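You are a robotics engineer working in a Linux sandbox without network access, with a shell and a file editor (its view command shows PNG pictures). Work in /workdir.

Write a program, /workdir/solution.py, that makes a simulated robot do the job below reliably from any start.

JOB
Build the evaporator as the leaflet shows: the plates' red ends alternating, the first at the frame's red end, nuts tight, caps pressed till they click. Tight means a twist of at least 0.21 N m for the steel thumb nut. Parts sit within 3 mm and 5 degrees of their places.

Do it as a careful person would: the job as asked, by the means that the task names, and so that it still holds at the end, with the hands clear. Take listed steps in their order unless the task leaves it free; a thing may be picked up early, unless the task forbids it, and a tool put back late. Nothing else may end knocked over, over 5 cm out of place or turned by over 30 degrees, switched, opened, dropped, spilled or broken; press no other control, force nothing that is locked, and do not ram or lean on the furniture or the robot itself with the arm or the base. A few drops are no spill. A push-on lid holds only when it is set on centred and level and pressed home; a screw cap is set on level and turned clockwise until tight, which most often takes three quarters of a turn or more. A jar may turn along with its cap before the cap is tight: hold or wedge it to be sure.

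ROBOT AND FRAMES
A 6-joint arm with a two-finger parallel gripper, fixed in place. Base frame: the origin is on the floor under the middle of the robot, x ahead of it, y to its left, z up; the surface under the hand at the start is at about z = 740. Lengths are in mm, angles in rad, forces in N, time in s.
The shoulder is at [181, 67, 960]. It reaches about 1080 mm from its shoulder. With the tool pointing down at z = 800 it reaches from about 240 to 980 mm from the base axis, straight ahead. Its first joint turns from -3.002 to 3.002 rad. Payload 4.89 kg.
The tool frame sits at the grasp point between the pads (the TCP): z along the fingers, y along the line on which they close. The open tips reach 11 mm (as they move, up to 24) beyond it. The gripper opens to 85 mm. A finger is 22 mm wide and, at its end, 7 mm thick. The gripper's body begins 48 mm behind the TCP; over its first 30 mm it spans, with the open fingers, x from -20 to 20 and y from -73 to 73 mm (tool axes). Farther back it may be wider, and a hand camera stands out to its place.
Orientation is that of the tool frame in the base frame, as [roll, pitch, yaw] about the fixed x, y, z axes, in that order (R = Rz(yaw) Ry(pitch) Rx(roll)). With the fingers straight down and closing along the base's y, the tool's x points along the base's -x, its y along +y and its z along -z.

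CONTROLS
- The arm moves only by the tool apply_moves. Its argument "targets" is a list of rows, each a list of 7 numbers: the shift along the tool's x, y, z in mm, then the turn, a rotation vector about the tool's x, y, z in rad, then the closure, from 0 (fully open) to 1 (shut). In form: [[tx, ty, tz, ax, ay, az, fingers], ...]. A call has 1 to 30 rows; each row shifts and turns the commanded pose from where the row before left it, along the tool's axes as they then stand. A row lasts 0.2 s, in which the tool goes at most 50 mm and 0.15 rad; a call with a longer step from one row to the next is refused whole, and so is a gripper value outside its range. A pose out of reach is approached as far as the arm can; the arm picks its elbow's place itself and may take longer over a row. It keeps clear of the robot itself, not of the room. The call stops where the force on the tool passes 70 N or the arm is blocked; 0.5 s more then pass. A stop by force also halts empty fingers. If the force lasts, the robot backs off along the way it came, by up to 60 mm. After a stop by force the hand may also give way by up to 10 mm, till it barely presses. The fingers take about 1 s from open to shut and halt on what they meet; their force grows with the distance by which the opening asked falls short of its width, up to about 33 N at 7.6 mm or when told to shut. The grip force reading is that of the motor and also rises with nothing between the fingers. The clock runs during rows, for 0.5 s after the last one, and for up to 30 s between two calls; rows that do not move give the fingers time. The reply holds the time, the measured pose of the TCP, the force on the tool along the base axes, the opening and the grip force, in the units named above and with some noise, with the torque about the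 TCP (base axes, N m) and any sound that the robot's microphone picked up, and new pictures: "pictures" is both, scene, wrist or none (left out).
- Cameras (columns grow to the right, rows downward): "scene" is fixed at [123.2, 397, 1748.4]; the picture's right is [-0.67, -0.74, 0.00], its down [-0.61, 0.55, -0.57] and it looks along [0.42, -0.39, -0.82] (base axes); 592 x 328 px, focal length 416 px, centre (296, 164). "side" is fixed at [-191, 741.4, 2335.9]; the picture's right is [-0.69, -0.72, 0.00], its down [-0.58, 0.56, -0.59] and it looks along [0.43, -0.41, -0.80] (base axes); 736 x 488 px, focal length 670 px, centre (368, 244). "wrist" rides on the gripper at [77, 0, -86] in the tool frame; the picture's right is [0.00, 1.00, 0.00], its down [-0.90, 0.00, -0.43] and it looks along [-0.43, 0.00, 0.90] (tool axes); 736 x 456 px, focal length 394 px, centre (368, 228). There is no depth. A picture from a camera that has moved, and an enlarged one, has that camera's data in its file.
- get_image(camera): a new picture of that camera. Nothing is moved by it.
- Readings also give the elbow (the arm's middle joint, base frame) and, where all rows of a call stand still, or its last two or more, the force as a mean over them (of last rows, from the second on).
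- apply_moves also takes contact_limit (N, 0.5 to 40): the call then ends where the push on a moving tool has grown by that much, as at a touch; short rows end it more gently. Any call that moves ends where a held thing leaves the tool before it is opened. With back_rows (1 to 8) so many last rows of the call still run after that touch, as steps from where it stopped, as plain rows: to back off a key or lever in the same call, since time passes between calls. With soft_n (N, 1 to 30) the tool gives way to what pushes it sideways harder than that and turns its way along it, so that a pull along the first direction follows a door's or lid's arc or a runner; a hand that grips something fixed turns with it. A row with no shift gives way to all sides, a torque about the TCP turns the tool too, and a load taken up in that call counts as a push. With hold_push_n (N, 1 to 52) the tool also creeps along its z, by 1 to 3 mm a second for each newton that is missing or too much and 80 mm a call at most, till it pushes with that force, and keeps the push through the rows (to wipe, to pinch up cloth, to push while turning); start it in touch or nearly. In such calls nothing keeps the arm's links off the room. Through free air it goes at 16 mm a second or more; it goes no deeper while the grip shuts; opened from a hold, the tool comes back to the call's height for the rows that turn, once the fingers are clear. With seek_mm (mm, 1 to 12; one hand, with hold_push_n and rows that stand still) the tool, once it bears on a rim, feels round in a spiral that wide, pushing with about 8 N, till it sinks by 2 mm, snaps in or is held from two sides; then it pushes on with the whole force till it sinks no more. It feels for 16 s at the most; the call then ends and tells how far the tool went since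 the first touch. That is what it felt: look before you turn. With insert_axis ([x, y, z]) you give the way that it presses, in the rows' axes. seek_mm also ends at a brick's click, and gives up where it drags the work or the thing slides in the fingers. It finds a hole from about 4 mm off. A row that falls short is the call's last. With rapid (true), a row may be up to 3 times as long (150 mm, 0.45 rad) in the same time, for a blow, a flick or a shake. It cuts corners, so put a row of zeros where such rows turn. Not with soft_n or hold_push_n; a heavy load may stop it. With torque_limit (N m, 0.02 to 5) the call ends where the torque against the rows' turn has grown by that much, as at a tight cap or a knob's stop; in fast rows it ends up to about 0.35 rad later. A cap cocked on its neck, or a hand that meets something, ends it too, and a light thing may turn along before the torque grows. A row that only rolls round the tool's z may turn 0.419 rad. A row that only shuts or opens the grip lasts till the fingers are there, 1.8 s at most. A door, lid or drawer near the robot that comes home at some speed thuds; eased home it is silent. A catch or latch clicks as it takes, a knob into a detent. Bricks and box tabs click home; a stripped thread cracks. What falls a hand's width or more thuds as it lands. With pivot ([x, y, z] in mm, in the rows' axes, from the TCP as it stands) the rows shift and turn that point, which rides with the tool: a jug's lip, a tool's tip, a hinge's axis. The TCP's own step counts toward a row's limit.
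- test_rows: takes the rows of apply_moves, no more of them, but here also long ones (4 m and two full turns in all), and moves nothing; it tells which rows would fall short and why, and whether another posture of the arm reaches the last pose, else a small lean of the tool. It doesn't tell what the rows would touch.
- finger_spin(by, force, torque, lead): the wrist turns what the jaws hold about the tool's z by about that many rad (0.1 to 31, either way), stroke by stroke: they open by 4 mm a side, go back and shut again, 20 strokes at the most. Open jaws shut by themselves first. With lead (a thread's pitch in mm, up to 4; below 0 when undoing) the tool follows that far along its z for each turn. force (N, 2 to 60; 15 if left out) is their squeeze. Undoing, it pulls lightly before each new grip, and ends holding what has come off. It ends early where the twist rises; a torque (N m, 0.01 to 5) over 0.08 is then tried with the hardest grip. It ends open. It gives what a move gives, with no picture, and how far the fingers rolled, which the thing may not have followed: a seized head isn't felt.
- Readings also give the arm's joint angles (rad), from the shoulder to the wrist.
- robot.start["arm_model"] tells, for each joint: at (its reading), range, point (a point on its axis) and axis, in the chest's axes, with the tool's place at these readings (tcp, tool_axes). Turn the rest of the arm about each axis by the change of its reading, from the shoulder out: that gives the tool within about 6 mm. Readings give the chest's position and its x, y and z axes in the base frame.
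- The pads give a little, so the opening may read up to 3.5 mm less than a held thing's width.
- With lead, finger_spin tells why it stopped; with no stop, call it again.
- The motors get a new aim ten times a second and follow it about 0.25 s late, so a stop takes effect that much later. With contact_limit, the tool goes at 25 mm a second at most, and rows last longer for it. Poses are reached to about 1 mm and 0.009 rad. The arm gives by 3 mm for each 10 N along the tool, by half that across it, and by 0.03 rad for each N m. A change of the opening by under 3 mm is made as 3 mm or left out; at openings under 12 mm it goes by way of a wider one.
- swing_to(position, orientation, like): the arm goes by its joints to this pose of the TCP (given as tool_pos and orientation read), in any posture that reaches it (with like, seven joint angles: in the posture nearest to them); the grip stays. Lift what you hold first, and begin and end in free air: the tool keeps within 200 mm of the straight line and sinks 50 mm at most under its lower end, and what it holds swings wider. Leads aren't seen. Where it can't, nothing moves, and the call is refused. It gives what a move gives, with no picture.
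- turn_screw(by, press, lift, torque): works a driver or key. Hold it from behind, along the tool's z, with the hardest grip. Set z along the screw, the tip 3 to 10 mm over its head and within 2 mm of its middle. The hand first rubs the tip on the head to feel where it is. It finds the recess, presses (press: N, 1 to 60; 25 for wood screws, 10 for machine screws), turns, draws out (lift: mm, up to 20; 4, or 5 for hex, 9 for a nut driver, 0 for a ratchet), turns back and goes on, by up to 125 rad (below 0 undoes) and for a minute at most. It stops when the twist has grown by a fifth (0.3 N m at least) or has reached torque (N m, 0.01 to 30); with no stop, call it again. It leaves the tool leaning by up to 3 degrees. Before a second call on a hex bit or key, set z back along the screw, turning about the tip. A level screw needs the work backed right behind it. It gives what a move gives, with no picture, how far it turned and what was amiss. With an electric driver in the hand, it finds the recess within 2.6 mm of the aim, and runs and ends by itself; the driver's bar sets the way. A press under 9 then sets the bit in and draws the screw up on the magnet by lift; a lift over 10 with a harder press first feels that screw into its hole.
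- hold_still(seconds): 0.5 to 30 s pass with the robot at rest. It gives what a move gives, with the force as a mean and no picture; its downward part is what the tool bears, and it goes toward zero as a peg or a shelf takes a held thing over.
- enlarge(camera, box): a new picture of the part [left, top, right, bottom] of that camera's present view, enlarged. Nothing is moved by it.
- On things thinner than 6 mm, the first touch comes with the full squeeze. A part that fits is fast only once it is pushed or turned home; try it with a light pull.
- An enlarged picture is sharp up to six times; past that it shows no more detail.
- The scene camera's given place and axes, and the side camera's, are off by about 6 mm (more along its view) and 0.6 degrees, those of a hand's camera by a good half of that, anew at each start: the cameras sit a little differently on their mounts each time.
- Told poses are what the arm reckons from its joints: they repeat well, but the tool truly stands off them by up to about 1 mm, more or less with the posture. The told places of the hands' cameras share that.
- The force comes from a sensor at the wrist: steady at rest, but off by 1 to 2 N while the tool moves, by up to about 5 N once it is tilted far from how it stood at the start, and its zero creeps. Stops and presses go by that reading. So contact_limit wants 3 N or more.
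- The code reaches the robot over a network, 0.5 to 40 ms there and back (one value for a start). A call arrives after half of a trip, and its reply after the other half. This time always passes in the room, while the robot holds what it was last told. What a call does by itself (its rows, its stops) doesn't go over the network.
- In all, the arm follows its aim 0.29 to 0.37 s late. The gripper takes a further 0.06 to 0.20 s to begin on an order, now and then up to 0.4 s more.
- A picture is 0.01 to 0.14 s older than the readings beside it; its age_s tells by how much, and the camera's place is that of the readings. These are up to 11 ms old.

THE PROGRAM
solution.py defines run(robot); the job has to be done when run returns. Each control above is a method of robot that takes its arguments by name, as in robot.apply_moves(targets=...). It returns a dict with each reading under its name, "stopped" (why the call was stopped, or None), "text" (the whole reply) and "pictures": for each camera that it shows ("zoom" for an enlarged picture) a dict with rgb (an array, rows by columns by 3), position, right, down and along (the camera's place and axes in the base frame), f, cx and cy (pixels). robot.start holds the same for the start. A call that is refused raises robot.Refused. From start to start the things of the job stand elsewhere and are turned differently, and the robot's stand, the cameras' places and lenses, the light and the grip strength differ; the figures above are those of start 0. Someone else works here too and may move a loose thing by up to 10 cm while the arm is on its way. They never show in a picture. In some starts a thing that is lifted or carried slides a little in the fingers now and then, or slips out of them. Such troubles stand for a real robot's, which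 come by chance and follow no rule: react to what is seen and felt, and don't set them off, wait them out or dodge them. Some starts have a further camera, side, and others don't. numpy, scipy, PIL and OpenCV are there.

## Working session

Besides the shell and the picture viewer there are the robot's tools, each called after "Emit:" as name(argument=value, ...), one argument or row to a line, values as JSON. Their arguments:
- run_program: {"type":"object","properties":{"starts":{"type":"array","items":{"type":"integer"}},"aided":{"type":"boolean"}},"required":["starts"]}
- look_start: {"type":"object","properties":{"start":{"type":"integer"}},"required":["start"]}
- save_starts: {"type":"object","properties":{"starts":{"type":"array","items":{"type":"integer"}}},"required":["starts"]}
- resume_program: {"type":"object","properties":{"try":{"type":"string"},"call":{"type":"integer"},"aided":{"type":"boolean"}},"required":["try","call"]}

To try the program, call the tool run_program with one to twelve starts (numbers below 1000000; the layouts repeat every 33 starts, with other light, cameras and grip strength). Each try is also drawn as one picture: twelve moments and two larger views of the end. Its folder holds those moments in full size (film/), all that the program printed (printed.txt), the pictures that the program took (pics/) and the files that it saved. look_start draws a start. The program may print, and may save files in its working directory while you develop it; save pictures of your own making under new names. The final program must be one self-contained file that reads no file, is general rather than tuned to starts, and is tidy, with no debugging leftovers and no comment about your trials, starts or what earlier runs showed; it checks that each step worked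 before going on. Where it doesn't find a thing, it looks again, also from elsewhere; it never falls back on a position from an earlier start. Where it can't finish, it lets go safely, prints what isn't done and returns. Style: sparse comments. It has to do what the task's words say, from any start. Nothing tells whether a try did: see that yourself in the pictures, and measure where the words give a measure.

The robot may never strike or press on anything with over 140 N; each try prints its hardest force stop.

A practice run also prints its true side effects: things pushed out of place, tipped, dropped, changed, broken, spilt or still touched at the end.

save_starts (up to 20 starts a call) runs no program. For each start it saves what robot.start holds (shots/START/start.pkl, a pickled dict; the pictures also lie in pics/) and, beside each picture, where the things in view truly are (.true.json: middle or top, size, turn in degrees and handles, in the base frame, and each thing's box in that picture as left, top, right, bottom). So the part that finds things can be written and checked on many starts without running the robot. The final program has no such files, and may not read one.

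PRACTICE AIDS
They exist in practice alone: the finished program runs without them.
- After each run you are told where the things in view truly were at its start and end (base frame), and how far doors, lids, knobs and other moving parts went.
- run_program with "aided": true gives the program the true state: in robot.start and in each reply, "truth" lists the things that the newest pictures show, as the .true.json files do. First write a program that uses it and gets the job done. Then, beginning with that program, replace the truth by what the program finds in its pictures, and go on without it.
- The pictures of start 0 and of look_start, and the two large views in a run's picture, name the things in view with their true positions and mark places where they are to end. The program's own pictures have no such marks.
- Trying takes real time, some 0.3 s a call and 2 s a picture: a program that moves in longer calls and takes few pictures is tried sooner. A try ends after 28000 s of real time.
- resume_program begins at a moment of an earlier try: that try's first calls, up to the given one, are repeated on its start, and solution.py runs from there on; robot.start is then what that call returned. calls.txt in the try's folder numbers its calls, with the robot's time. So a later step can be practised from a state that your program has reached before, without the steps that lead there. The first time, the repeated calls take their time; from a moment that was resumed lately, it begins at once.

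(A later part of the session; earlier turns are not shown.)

Emit:
run_program(
  starts=[0],
)

```text
start 0: the program ran to its end; ended at 69 s after 74 calls; force stops 0; side effects: none; picture: runs/004_start0/film.png
truly, at the start (base frame, mm): evaporator frame middle [672.0, -93.0, 780.0], turned -75.0 degrees; channel plate middle [465.0, 155.0, 756.0], turned -89.0 degrees; channel plate middle [446.0, -332.0, 756.0], turned -95.0 degrees; channel plate middle [548.0, 155.0, 756.0], turned -89.0 degrees; channel plate middle [529.0, -337.0, 756.0], turned -96.0 degrees; channel plate middle [631.0, 155.0, 756.0], turned -89.0 degrees; channel plate middle [612.0, -343.0, 756.0], turned -95.0 degrees; channel plate middle [714.0, 155.0, 756.0], turned -89.0 degrees; channel plate middle [695.0, -348.0, 756.0], turned -96.0 degrees; blue pressure plate middle [475.0, -86.0, 756.0], turned -86.0 degrees; steel thumb nut middle [544.0, 369.0, 748.0], turned -76.0 degrees; steel thumb nut middle [598.0, 291.0, 748.0], turned -84.0 degrees; steel thumb nut middle [643.0, 359.0, 748.0], turned -44.0 degrees; steel thumb nut middle [830.0, 405.0, 748.0], turned -66.0 degrees; yellow port cap middle [452.0, -581.0, 749.0], turned 139.0 degrees; yellow port cap middle [624.0, -499.0, 749.0], turned -95.0 degrees
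truly, at the end (base frame, mm): evaporator frame middle [672.0, -93.0, 780.0], turned -75.0 degrees; channel plate middle [465.0, 155.0, 756.0], turned -89.0 degrees; channel plate middle [446.0, -332.0, 756.0], turned -95.0 degrees; channel plate middle [548.0, 155.0, 756.0], turned -89.0 degrees; channel plate middle [529.0, -337.0, 756.0], turned -96.0 degrees; channel plate middle [631.0, 155.0, 756.0], turned -89.0 degrees; channel plate middle [612.0, -343.0, 756.0], turned -95.0 degrees; channel plate middle [714.0, 155.0, 756.0], turned -89.0 degrees; channel plate middle [695.0, -348.0, 756.0], turned -96.0 degrees; blue pressure plate middle [475.0, -86.0, 756.0], turned -86.0 degrees; steel thumb nut middle [544.0, 369.0, 748.0], turned -76.0 degrees; steel thumb nut middle [598.0, 291.0, 748.0], turned -84.0 degrees; steel thumb nut middle [643.0, 359.0, 748.0], turned -44.0 degrees; steel thumb nut middle [830.0, 405.0, 748.0], turned -66.0 degrees; yellow port cap middle [452.0, -581.0, 749.0], turned 139.0 degrees; yellow port cap middle [624.0, -499.0, 749.0], turned -95.0 degrees
 gap 85.1 0.0 None {'joint angles': [-0.939, -0.264, 0.0, 2.779, 2.847, 1.157, -0.873], 'out of reach, approached as far as the arm can': "row 4 (row 4: the arm would meet the robot's body; short by 5.0 mm and 0.035 rad)", "joints allow a turn about the tool's z of": [3.84, -2.094]}
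go [420. -93. 950.] 58.9 [420.2, -92.5, 950.2] [-3.14, 0.696, -3.139] F [0.9, -1.0, 0.7] T [0.11, 0.13, 0.07] gap 85.1 0.0 None {'joint angles': [-1.063, -0.607, 0.0, 2.747, 2.527, 0.977, -0.942], "joints allow a turn about the tool's z of": [4.014, -2.094]}
go [480. 369. 950.] 59.9 [424.7, -60.7, 949.9] [3.138, 0.7, 3.136] F [0.8, -1.3, 1.2] T [0.14, 0.16, 0.11] gap 85.1 0.1 None {'joint angles': [-0.948, -0.614, 0.0, 2.77, 2.613, 1.021, -0.812], 'out of reach, approached as far as the arm can': "row 1 (row 1: the arm would meet the robot's body; short by 9.0 mm and 0.0 rad)", "joints allow a turn about the tool's z of": [3.84, -2.094]}
go [480. 369. 800.] 60.7 [424.8, -60.6, 950.0] [3.138, 0.701, 3.136] F [0.9, -1.4, 1.3] T [0.14, 0.17, 0.11] gap 85.1 0.1 None {'joint angles': [-0.948, -0.616, 0.0, 2.77, 2.611, 1.018, -0.813], 'out of reach, approached as far as the arm can': "row 1 (row 1: the arm would meet the robot's body; short by 42.0 mm and 0.017 rad)", "joints allow a turn about the tool's z of": [3.84, -2.094]}
go [480. 369. 950.] 61.7 [424.8, -60.6, 950.0] [3.138, 0.701, 3.136] F [0.8, -1.5, 0.9] T [0.16, 0.13, 0.13] gap 85.1 0.1 None {'joint angles': [-0.948, -0.616, 0.0, 2.77, 2.611, 1.018, -0.813], 'out of reach, approached as far as the arm can': "row 1 (row 1: the arm would meet the robot's body; short by 43.0 mm and 0.0 rad)", "joints allow a turn about the tool's z of": [3.84, -2.094]}
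go [ 400. -581.  950.] 64.9 [400.8, -581.9, 950.0] [-3.14, 0.702, -3.136] F [0.9, -0.2, 1.3] T [0.02, 0.19, 0.02] gap 85.1 0.1 None {'joint angles': [-1.485, 0.417, 0.0, 1.752, 2.239, 0.873, -1.464], "joints allow a turn about the tool's z of": [4.363, -1.571]}
go [ 400. -581.  800.] 66.5 [399.1, -580.7, 799.8] [3.14, 0.801, 3.136] F [1.6, -0.4, 1.2] T [0.04, 0.24, 0.03] gap 85.1 0.1 None {'joint angles': [-1.517, 0.688, 0.0, 1.862, 2.609, 0.771, -1.487], "joints allow a turn about the tool's z of": [4.538, -1.571]}
go [ 400. -581.  950.] 68.7 [400.2, -580.2, 951.0] [-3.141, -0.002, -3.14] F [-0.1, 0.1, -0.7] T [-0.03, -0.02, 0.01] gap 85.1 0.0 None {'joint angles': [-1.241, 0.476, 0.0, 1.471, 1.948, 1.573, -1.243], "joints allow a turn about the tool's z of": [4.189, -1.745]}
```

```bash
cd /workdir && cut -c1-330 runs/004_start0/printed.txt | head -40; ls runs/004_start0; python3 -c "
import cv2,numpy as np,pickle
P='runs/004_start0/'
def ims(n):
    r,L=pickle.load(open(P+n+'.pkl','rb'))
    return [list(x['pictures'].values())[0]['rgb'][::-1,::-1,::-1] for x in L]
I=[cv2.resize(a,(736,456)) for a in ims('leaf')]
cv2.imwrite('m1.png',np.vstack([np.hstack([I[4],I[3]]),np.hstack([I[2],I[1]]),np.hstack([I[0],I[0]])]))
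I=[cv2.resize(a,(736,456)) for a in ims('obl0')+ims('obl2')[:2]]
cv2.imwrite('m2.png',np.vstack([np.hstack([I[0],I[1]]),np.hstack([I[2],I[3]]),np.hstack([I[4],I[5]])]))
"
```

```text
{'stopped': None, 'text': 'taken', 'taken': ''}
go [ 560.  -93. 1050.] 2.1 [560.4, -93.4, 1049.9] [-3.14, -0.002, -3.141] F [-0.1, -0.3, 0.0] T [0.03, -0.02, 0.0] gap 85.1 0.0 None {'joint angles': [-0.45, 0.024, 0.0, 1.785, 1.81, 1.573, -0.45], "joints allow a turn about the tool's z of": [3.491, -2.618]}
rows 2.9 [560.3, -93.5, 1049.9] [3.141, 0.0, -3.141] F [-0.2, -0.3, -0.3] T [0.03, -0.03, 0.0] gap 85.1 0.0 None {'mean force': [0.03, -0.31, -0.06], 'joint angles': [-0.45, 0.024, 0.0, 1.785, 1.81, 1.571, -0.45], "joints allow a turn about the tool's z of": [3.491, -2.618]}
rows 3.8 [560.3, -93.5, 1049.9] [3.141, 0.0, -3.141] F [-0.2, -0.3, -0.3] T [0.04, -0.03, 0.01] gap 85.1 0.0 None {'mean force': [0.0, -0.32, -0.09], 'joint angles': [-0.45, 0.024, 0.0, 1.785, 1.81, 1.571, -0.45], "joints allow a turn about the tool's z of": [3.491, -2.618]}
rows 4.6 [560.3, -93.5, 1049.9] [3.141, 0.0, -3.141] F [0.1, -0.6, -0.1] T [0.07, 0.01, 0.01] gap 85.1 0.1 None {'mean force': [0.01, -0.36, -0.04], 'joint angles': [-0.45, 0.024, 0.0, 1.785, 1.81, 1.571, -0.45], "joints allow a turn about the tool's z of": [3.491, -2.618]}
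rows 5.4 [560.3, -93.5, 1049.9] [3.141, 0.0, -3.141] F [0.1, -0.3, -0.3] T [0.03, 0.01, 0.0] gap 85.1 0.1 None {'joint angles': [-0.45, 0.024, 0.0, 1.785, 1.81, 1.571, -0.45], "joints allow a turn about the tool's z of": [3.491, -2.618]}
rows 6.3 [560.3, -93.5, 1049.9] [3.141, 0.0, -3.141] F [-0.2, -0.5, -0.3] T [0.06, -0.03, 0.01] gap 85.1 0.0 None {'joint angles': [-0.45, 0.024, 0.0, 1.785, 1.81, 1.571, -0.45], "joints allow a turn about the tool's z of": [3.491, -2.618]}
rows 7.1 [560.3, -93.5, 1049.9] [3.141, 0.0, -3.141] F [-0.1, -0.4, -0.1] T [0.04, -0.01, 0.0] gap 85.1 0.3 None {'joint angles': [-0.45, 0.024, 0.0, 1.785, 1.81, 1.571, -0.45], "joints allow a turn about the tool's z of": [3.491, -2.618]}
go [ 560.  -93. 1050.] 8.1 [559.4, -92.8, 1050.0] [3.141, 0.0, -3.141] F [0.4, -0.4, -1.0] T [0.04, 0.05, 0.01] gap 85.1 0.1 None {'joint angles': [-0.45, 0.023, 0.0, 1.789, 1.81, 1.571, -0.45], "joints allow a turn about the tool's z of": [3.491, -2.618]}
go [ 560.  -93. 1050.] 9.2 [559.4, -92.8, 1049.9] [3.141, 0.0, -3.141] F [0.2, -0.4, -0.6] T [0.04, 0.03, 0.0] gap 85.1 0.1 None {'joint angles': [-0.45, 0.023, 0.0, 1.789, 1.81, 1.571, -0.45], "joints allow a turn about the tool's z of": [3.491, -2.618]}
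go [ 560.  -93. 1050.] 10.2 [560.4, -93.5, 1049.7] [3.141, 0.0, -3.141] F [0.0, 0.0, -0.4] T [-0.01, 0.0, 0.01] gap 85.1 0.0 None {'joint angles': [-0.45, 0.024, 0.0, 1.785, 1.81, 1.571, -0.45], "joints allow a turn about the tool's z of": [3.491, -2.618]}
go [ 660.  -93. 1060.] 12.0 [659.7, -93.2, 1060.3] [-3.136, 0.595, 3.14] F [0.7, -1.1, 0.2] T [0.13, 0.06, 0.07] gap 85.1 0.0 None {'joint angles': [-0.483, 0.042, 0.0, 1.993, 2.576, 1.312, -0.408], "joints allow a turn about the tool's z of": [3.316, -2.618]}
go [647.8 -99.4 920. ] 14.0 [648.6, -99.0, 919.9] [-3.138, 0.003, -2.883] F [0.1, -0.2, -0.1] T [0.03, 0.01, 0.01] gap 85.1 0.0 None {'joint angles': [-0.394, 0.342, 0.0, 1.761, 2.108, 1.571, -0.653], "joints allow a turn about the tool's z of": [3.665, -2.269]}
go [ 676.7 -117.6  920. ] 17.1 [676.8, -117.9, 920.1] [3.142, 0.005, -1.379] F [0.0, 0.1, 0.1] T [-0.02, 0.0, 0.0] gap 85.1 0.0 None {'joint angles': [-0.407, 0.41, 0.0, 1.658, 2.065, 1.567, -2.169], "joints allow a turn about the tool's z of": [5.236, -0.873]}
go [663.9 -69.4 920. ] 22.4 [664.4, -68.7, 919.8] [-3.138, 0.004, 1.9] F [0.2, -0.7, -0.3] T [0.1, 0.02, 0.0] gap 85.1 0.1 None {'joint angles': [-0.333, 0.368, 0.0, 1.721, 2.089, 1.574, 0.908], "joints allow a turn about the tool's z of": [2.094, -3.84]}
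go [ 659.8 -114.8  920. ] 26.7 [659.6, -115.5, 919.8] [-3.14, 0.007, -2.082] F [0.5, 0.3, -0.2] T [-0.05, 0.07, -0.01] gap 85.1 0.0 None {'joint angles': [-0.414, 0.372, 0.0, 1.717, 2.091, 1.564, -1.475], "joints allow a turn about the tool's z of": [4.538, -1.571]}
go [650.6 -80.1 920. ] 30.0 [650.0, -80.2, 919.7] [-3.14, 0.002, 2.606] F [0.2, -0.2, -0.3] T [0.02, 0.02, 0.01] gap 85.1 0.1 None {'joint angles': [-0.361, 0.34, 0.0, 1.763, 2.103, 1.573, 0.175], "joints allow a turn about the tool's z of": [2.793, -3.142]}
go [ 560.  -93. 1000.] 31.6 [560.2, -93.0, 1000.5] [3.142, 0.0, 3.136] F [-0.1, -0.4, -0.1] T [0.06, -0.02, 0.0] gap 85.1 0.0 None {'joint angles': [-0.45, 0.059, 0.0, 1.881, 1.941, 1.571, -0.443], "joints allow a turn about the tool's z of": [3.491, -2.618]}
go [465.  -86.7 880. ] 33.5 [464.3, -86.7, 879.9] [3.138, -0.002, -3.068] F [-0.3, -0.3, 0.3] T [0.04, -0.05, 0.01] gap 85.1 0.1 None {'joint angles': [-0.543, 0.002, 0.0, 2.304, 2.302, 1.567, -0.618], "joints allow a turn about the tool's z of": [3.665, -2.443]}
go [475.7 -96.  880. ] 36.8 [476.3, -95.9, 880.0] [-3.138, -0.002, -1.504] F [-0.6, 0.4, 0.5] T [-0.07, -0.08, 0.01] gap 85.1 0.0 None {'joint angles': [-0.546, 0.033, 0.0, 2.272, 2.311, 1.569, -2.183], "joints allow a turn about the tool's z of": [5.236, -0.873]}
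go [474.3 -76.  880. ] 42.2 [474.0, -75.7, 879.9] [-3.136, 0.002, 1.642] F [-0.1, -0.1, 0.3] T [0.0, -0.02, 0.0] gap 85.1 0.1 None {'joint angles': [-0.501, 0.021, 0.0, 2.283, 2.302, 1.576, 0.997], "joints allow a turn about the tool's z of": [1.92, -4.014]}
go [482.4 -92.8 880. ] 46.3 [479.8, -92.9, 879.9] [-3.129, -0.002, -0.455] F [-0.3, -0.1, 0.4] T [0.01, -0.03, 0.0] gap 85.1 0.1 None {'joint angles': [-0.543, 0.038, 0.0, 2.267, 2.307, 1.559, 3.056], 'out of reach, approached as far as the arm can': 'row 17 (row 17: joint 6 at its end (1 is at the shoulder); short by 1.0 mm and
go [465. 155. 900.] 47.2 [479.1, -92.2, 880.0] [-3.129, -0.002, -0.462] F [0.2, -0.5, -0.1] T [0.06, 0.02, 0.01] gap 85.1 0.1 None {'joint angles': [-0.541, 0.037, 0.0, 2.269, 2.307, 1.559, 3.063], 'out of reach, approached as far as the arm can': 'row 1 (row 1: joint 6 at its end (1 is at the shoulder); short by 19.0 mm and 0.1
go [465. 155. 860.] 48.0 [479.1, -92.3, 880.0] [-3.129, -0.002, -0.464] F [-0.2, -0.8, 0.3] T [0.1, -0.03, 0.01] gap 85.1 0.0 None {'joint angles': [-0.541, 0.037, 0.0, 2.269, 2.307, 1.559, 3.065], 'out of reach, approached as far as the arm can': 'row 1 (row 1: joint 6 at its end (1 is at the shoulder); short by 31.0 mm and 0.1
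go [465. 155. 860.] 48.9 [477.4, -92.4, 879.9] [-3.122, -0.005, -0.464] F [0.3, -0.3, 0.3] T [0.03, 0.04, 0.0] gap 85.1 0.1 None {'joint angles': [-0.548, 0.031, 0.0, 2.276, 2.309, 1.55, 3.056], 'out of reach, approached as far as the arm can': 'row 1 (row 1: joint 6 at its end (1 is at the shoulder); short by 13.0 mm and 0.122 
go [465. 155. 860.] 52.8 [465.9, 155.7, 859.5] [-3.135, 0.0, 1.569] F [-0.4, -0.3, 0.3] T [0.03, -0.07, 0.01] gap 85.1 0.1 None {'joint angles': [0.052, 0.098, 0.0, 2.271, 2.363, 1.571, 1.625], "joints allow a turn about the tool's z of": [1.396, -4.538]}
go [400. -93. 950.] 56.1 [399.4, -93.2, 950.1] [3.14, 0.006, -3.14] F [0.4, 0.1, 0.4] T [-0.02, 0.06, 0.0] gap 85.1 0.1 None {'joint angles': [-0.661, -0.304, 0.0, 2.334, 2.032, 1.566, -0.663], "joints allow a turn about the tool's z of": [3.665, -2.269]}
go [420. -93. 850.] 57.5 [415.3, -93.4, 875.3] [-3.138, 0.523, -3.138] F [0.7, -1.1, 1.1] T [0.12, 0.13, 0.07] gap 85.1 0.0 None {'joint angles': [-0.939, -0.264, 0.0, 2.779, 2.847, 1.157, -0.873], 'out of reach, approached as far as the arm can': "row 4 (row 4: the arm would meet the robot's body; short by 5.0 mm and 0.035 rad)
go [420. -93. 950.] 58.9 [420.2, -92.5, 950.2] [-3.14, 0.696, -3.139] F [0.9, -1.0, 0.7] T [0.11, 0.13, 0.07] gap 85.1 0.0 None {'joint angles': [-1.063, -0.607, 0.0, 2.747, 2.527, 0.977, -0.942], "joints allow a turn about the tool's z of": [4.014, -2.094]}
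go [480. 369. 950.] 59.9 [424.7, -60.7, 949.9] [3.138, 0.7, 3.136] F [0.8, -1.3, 1.2] T [0.14, 0.16, 0.11] gap 85.1 0.1 None {'joint angles': [-0.948, -0.614, 0.0, 2.77, 2.613, 1.021, -0.812], 'out of reach, approached as far as the arm can': "row 1 (row 1: the arm would meet the robot's body; short by 9.0 mm and 0.0 rad)", "joi
go [480. 369. 800.] 60.7 [424.8, -60.6, 950.0] [3.138, 0.701, 3.136] F [0.9, -1.4, 1.3] T [0.14, 0.17, 0.11] gap 85.1 0.1 None {'joint angles': [-0.948, -0.616, 0.0, 2.77, 2.611, 1.018, -0.813], 'out of reach, approached as far as the arm can': "row 1 (row 1: the arm would meet the robot's body; short by 42.0 mm and 0.017 rad)",
go [480. 369. 950.] 61.7 [424.8, -60.6, 950.0] [3.138, 0.701, 3.136] F [0.8, -1.5, 0.9] T [0.16, 0.13, 0.13] gap 85.1 0.1 None {'joint angles': [-0.948, -0.616, 0.0, 2.77, 2.611, 1.018, -0.813], 'out of reach, approached as far as the arm can': "row 1 (row 1: the arm would meet the robot's body; short by 43.0 mm and 0.0 rad)", "
go [ 400. -581.  950.] 64.9 [400.8, -581.9, 950.0] [-3.14, 0.702, -3.136] F [0.9, -0.2, 1.3] T [0.02, 0.19, 0.02] gap 85.1 0.1 None {'joint angles': [-1.485, 0.417, 0.0, 1.752, 2.239, 0.873, -1.464], "joints allow a turn about the tool's z of": [4.363, -1.571]}
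go [ 400. -581.  800.] 66.5 [399.1, -580.7, 799.8] [3.14, 0.801, 3.136] F [1.6, -0.4, 1.2] T [0.04, 0.24, 0.03] gap 85.1 0.1 None {'joint angles': [-1.517, 0.688, 0.0, 1.862, 2.609, 0.771, -1.487], "joints allow a turn about the tool's z of": [4.538, -1.571]}
go [ 400. -581.  950.] 68.7 [400.2, -580.2, 951.0] [-3.141, -0.002, -3.14] F [-0.1, 0.1, -0.7] T [-0.03, -0.02, 0.01] gap 85.1 0.0 None {'joint angles': [-1.241, 0.476, 0.0, 1.471, 1.948, 1.573, -1.243], "joints allow a turn about the tool's z of": [4.189, -1.745]}
calls.txt
film
film.png
frame0.pkl
frame1.pkl
frame2.pkl
frame3.pkl
frame4.pkl
leaf.pkl
obl0.pkl
obl1.pkl
obl2.pkl
pics
plate0.pkl
plate1.pkl
plate2.pkl
press0.pkl
press1.pkl
press2.pkl
press3.pkl
printed.txt
solution.py
```

View /workdir/m1.png

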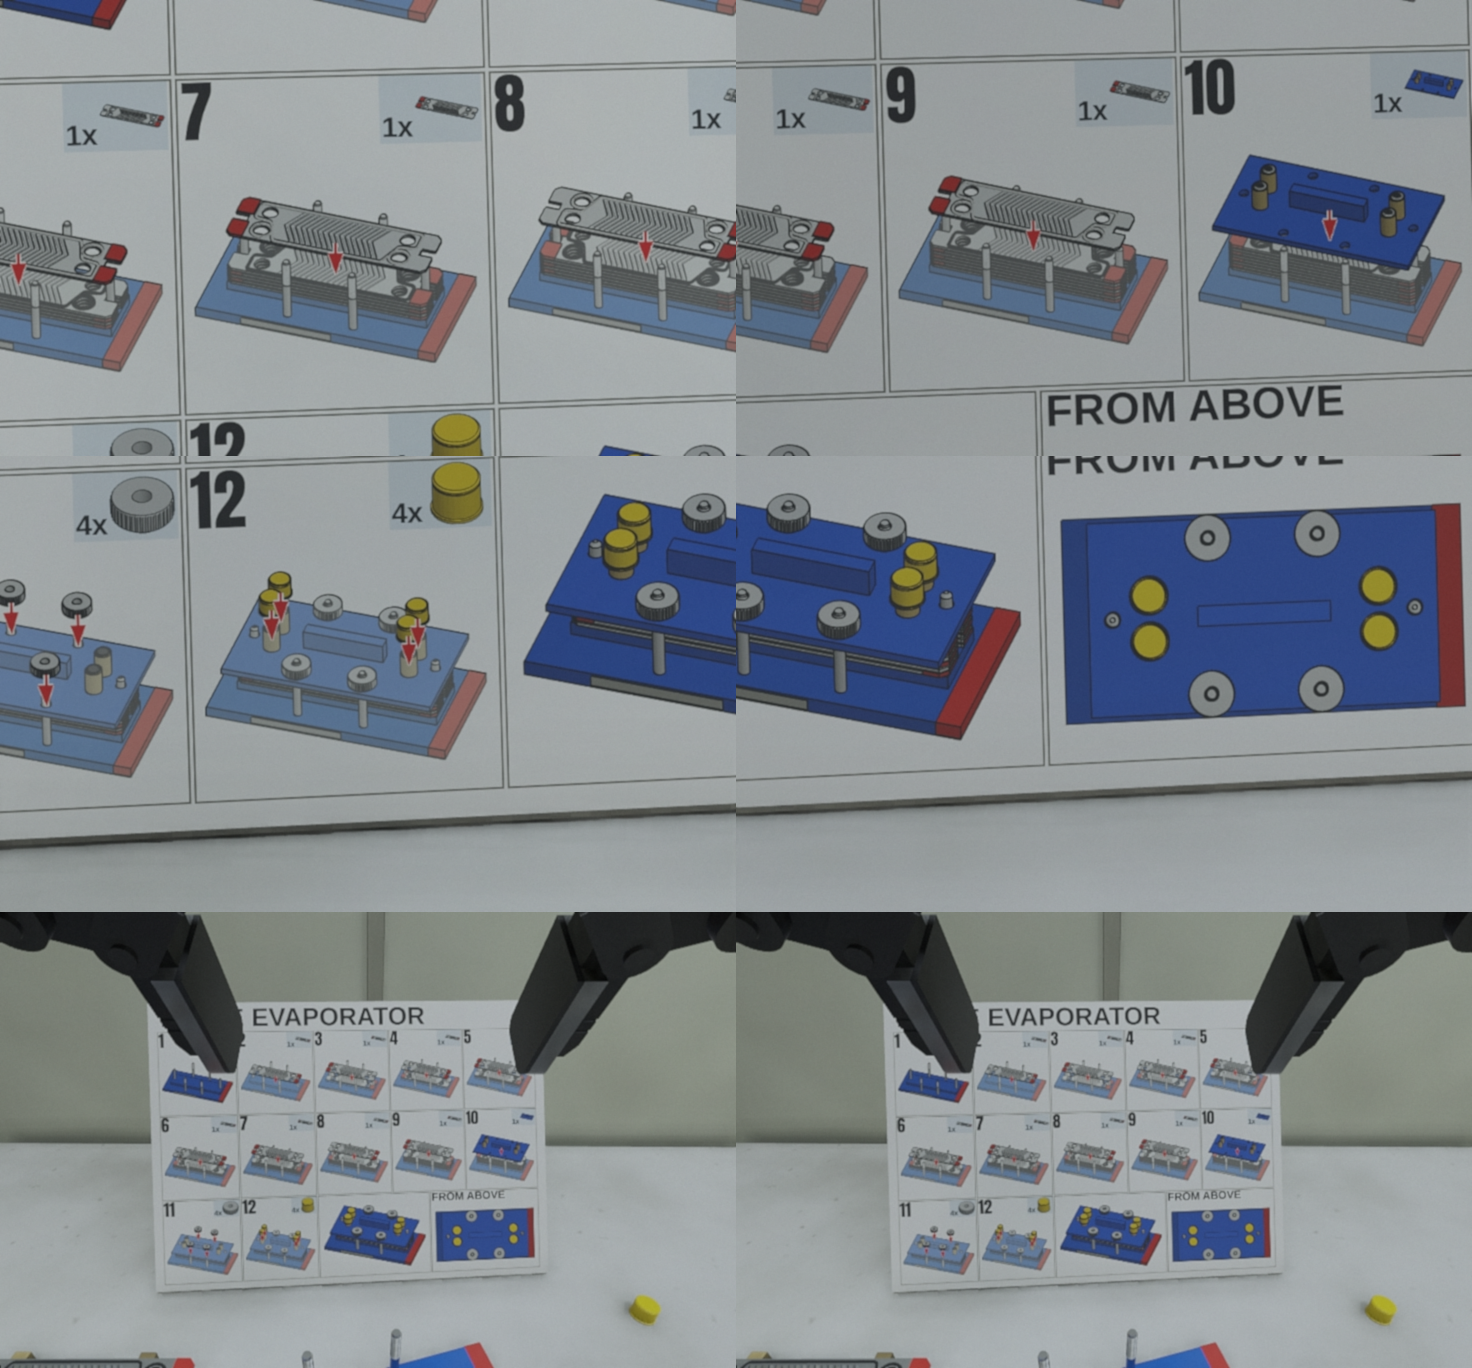

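View /workdir/m2.png

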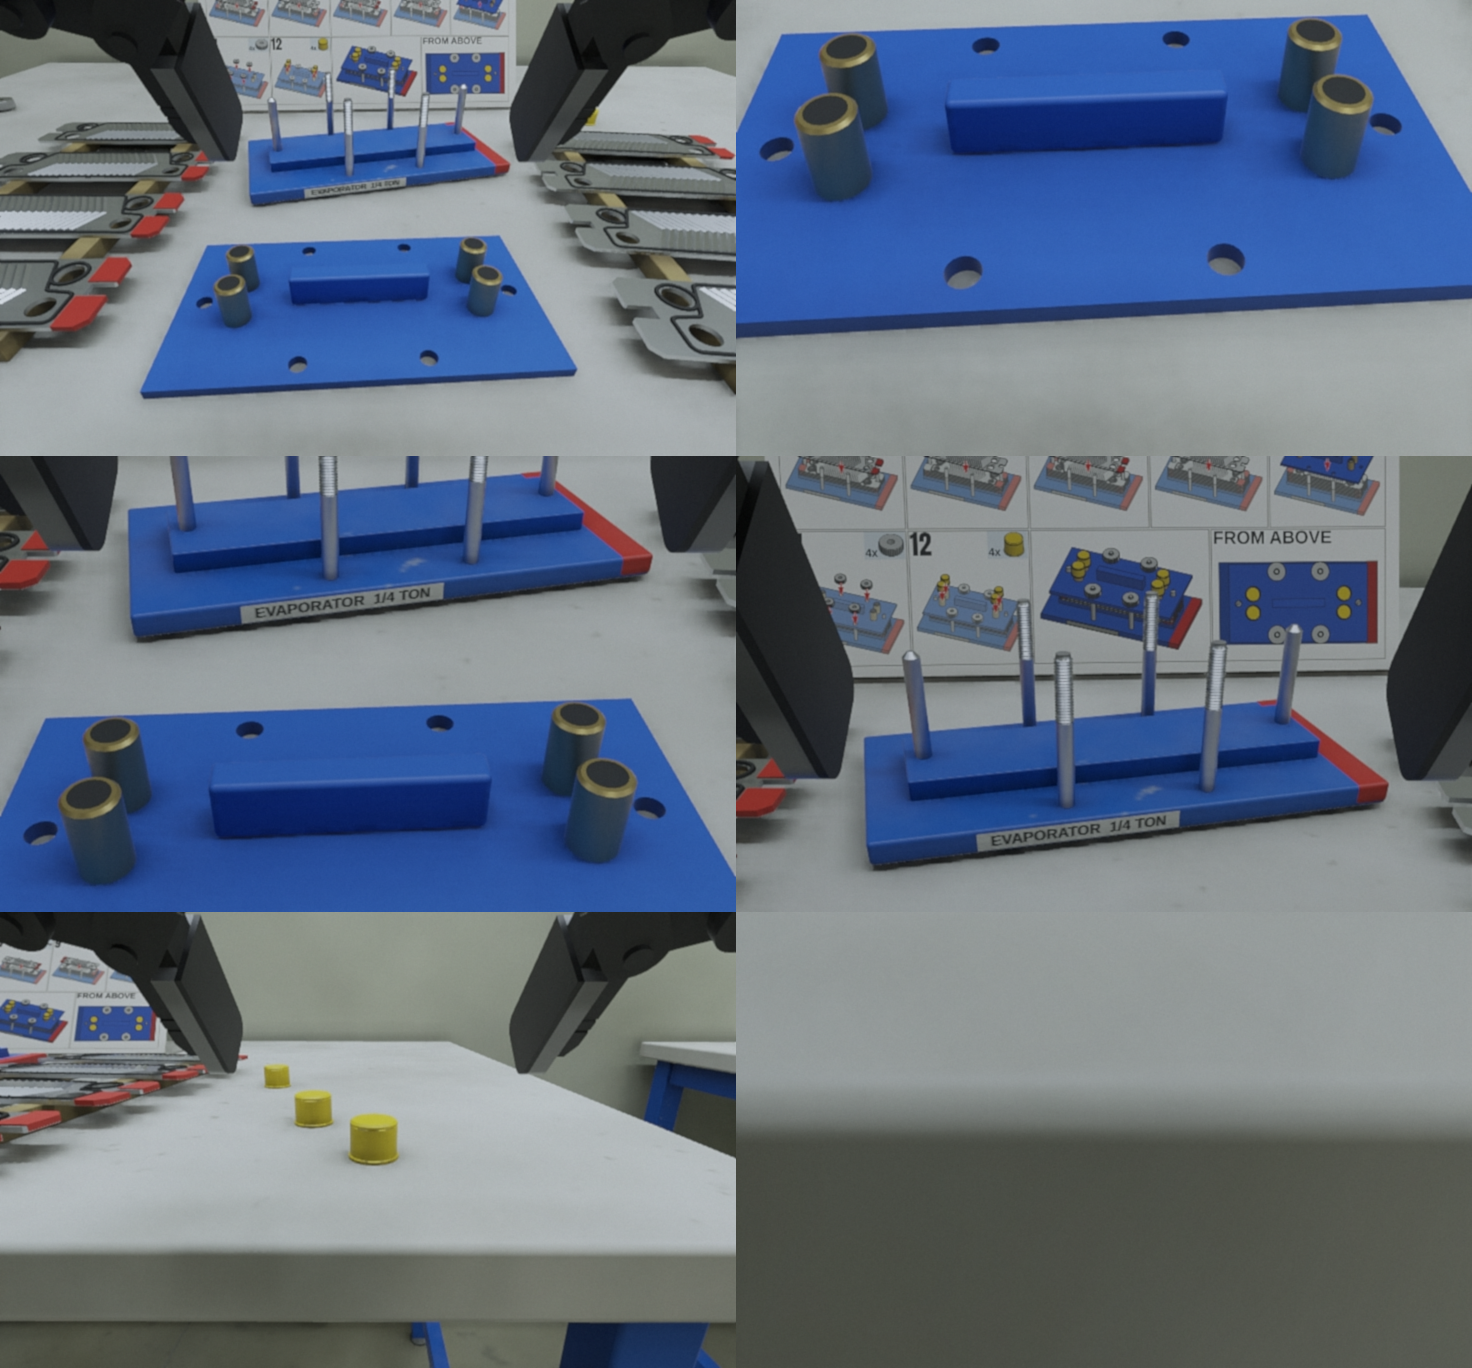

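```bash
cd /workdir && cat > dev/rect.py <<'E'
import pickle,cv2,numpy as np
def load(p):
    d=pickle.load(open(p,'rb'))
    if isinstance(d,tuple): return [list(x['pictures'].values())[0] for x in d[1]]
    return [list(d['pictures'].values())[0]]
def proj(p,X):
    M=np.array([p['right'],p['down'],p['along']]);Y=(X-p['position'])@M.T
    return np.stack([p['f']*Y[...,0]/Y[...,2]+p['cx'],p['f']*Y[...,1]/Y[...,2]+p['cy']],-1)
def rect(p,c,yaw,z,hx,hy,s,grid=10):
    xs=np.arange(-hx*s,hx*s+1)/s; ys=-np.arange(-hy*s,hy*s+1)/s
    x,y=np.meshgrid(xs,ys); a=np.radians(yaw)
    X=np.stack([c[0]+x*np.cos(a)-y*np.sin(a),c[1]+x*np.sin(a)+y*np.cos(a),0*x+z],-1)
    uv=(proj(p,X)-0.5).astype(np.float32)
    im=cv2.remap(np.ascontiguousarray(p['rgb'][:,:,::-1]),uv[...,0],uv[...,1],cv2.INTER_CUBIC)
    if grid:
        for gx in range(-(hx//grid)*grid,hx+1,grid):
            for gy in range(-(hy//grid)*grid,hy+1,grid):
                cv2.circle(im,(int((gx+hx)*s),int((hy-gy)*s)),2 if gx and gy else 3,(0,255,0),-1)
            cv2.putText(im,str(gx),(int((gx+hx)*s)-10,12),0,0.4,(0,255,255),1)
    return im
E
python3 -c "
from dev.rect import *
A=rect(load('runs/003_start0/plate.pkl')[0],(465,155),-89,757,110,40,7)
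Bq=rect(load('runs/003_start0/press.pkl')[0],(475,-86),-86,746,110,64,7)
cv2.imwrite('m1.png',np.vstack([A,Bq]))
import pickle
ims=[pickle.load(open(f'shots/{s}/start.pkl','rb'))['pictures']['wrist']['rgb'][270:,100:636,::-1] for s in range(12)]
cv2.imwrite('m2.png',np.vstack([np.hstack(ims[i:i+3]) for i in range(0,12,3)]))
"
```

```text
(no output)
```

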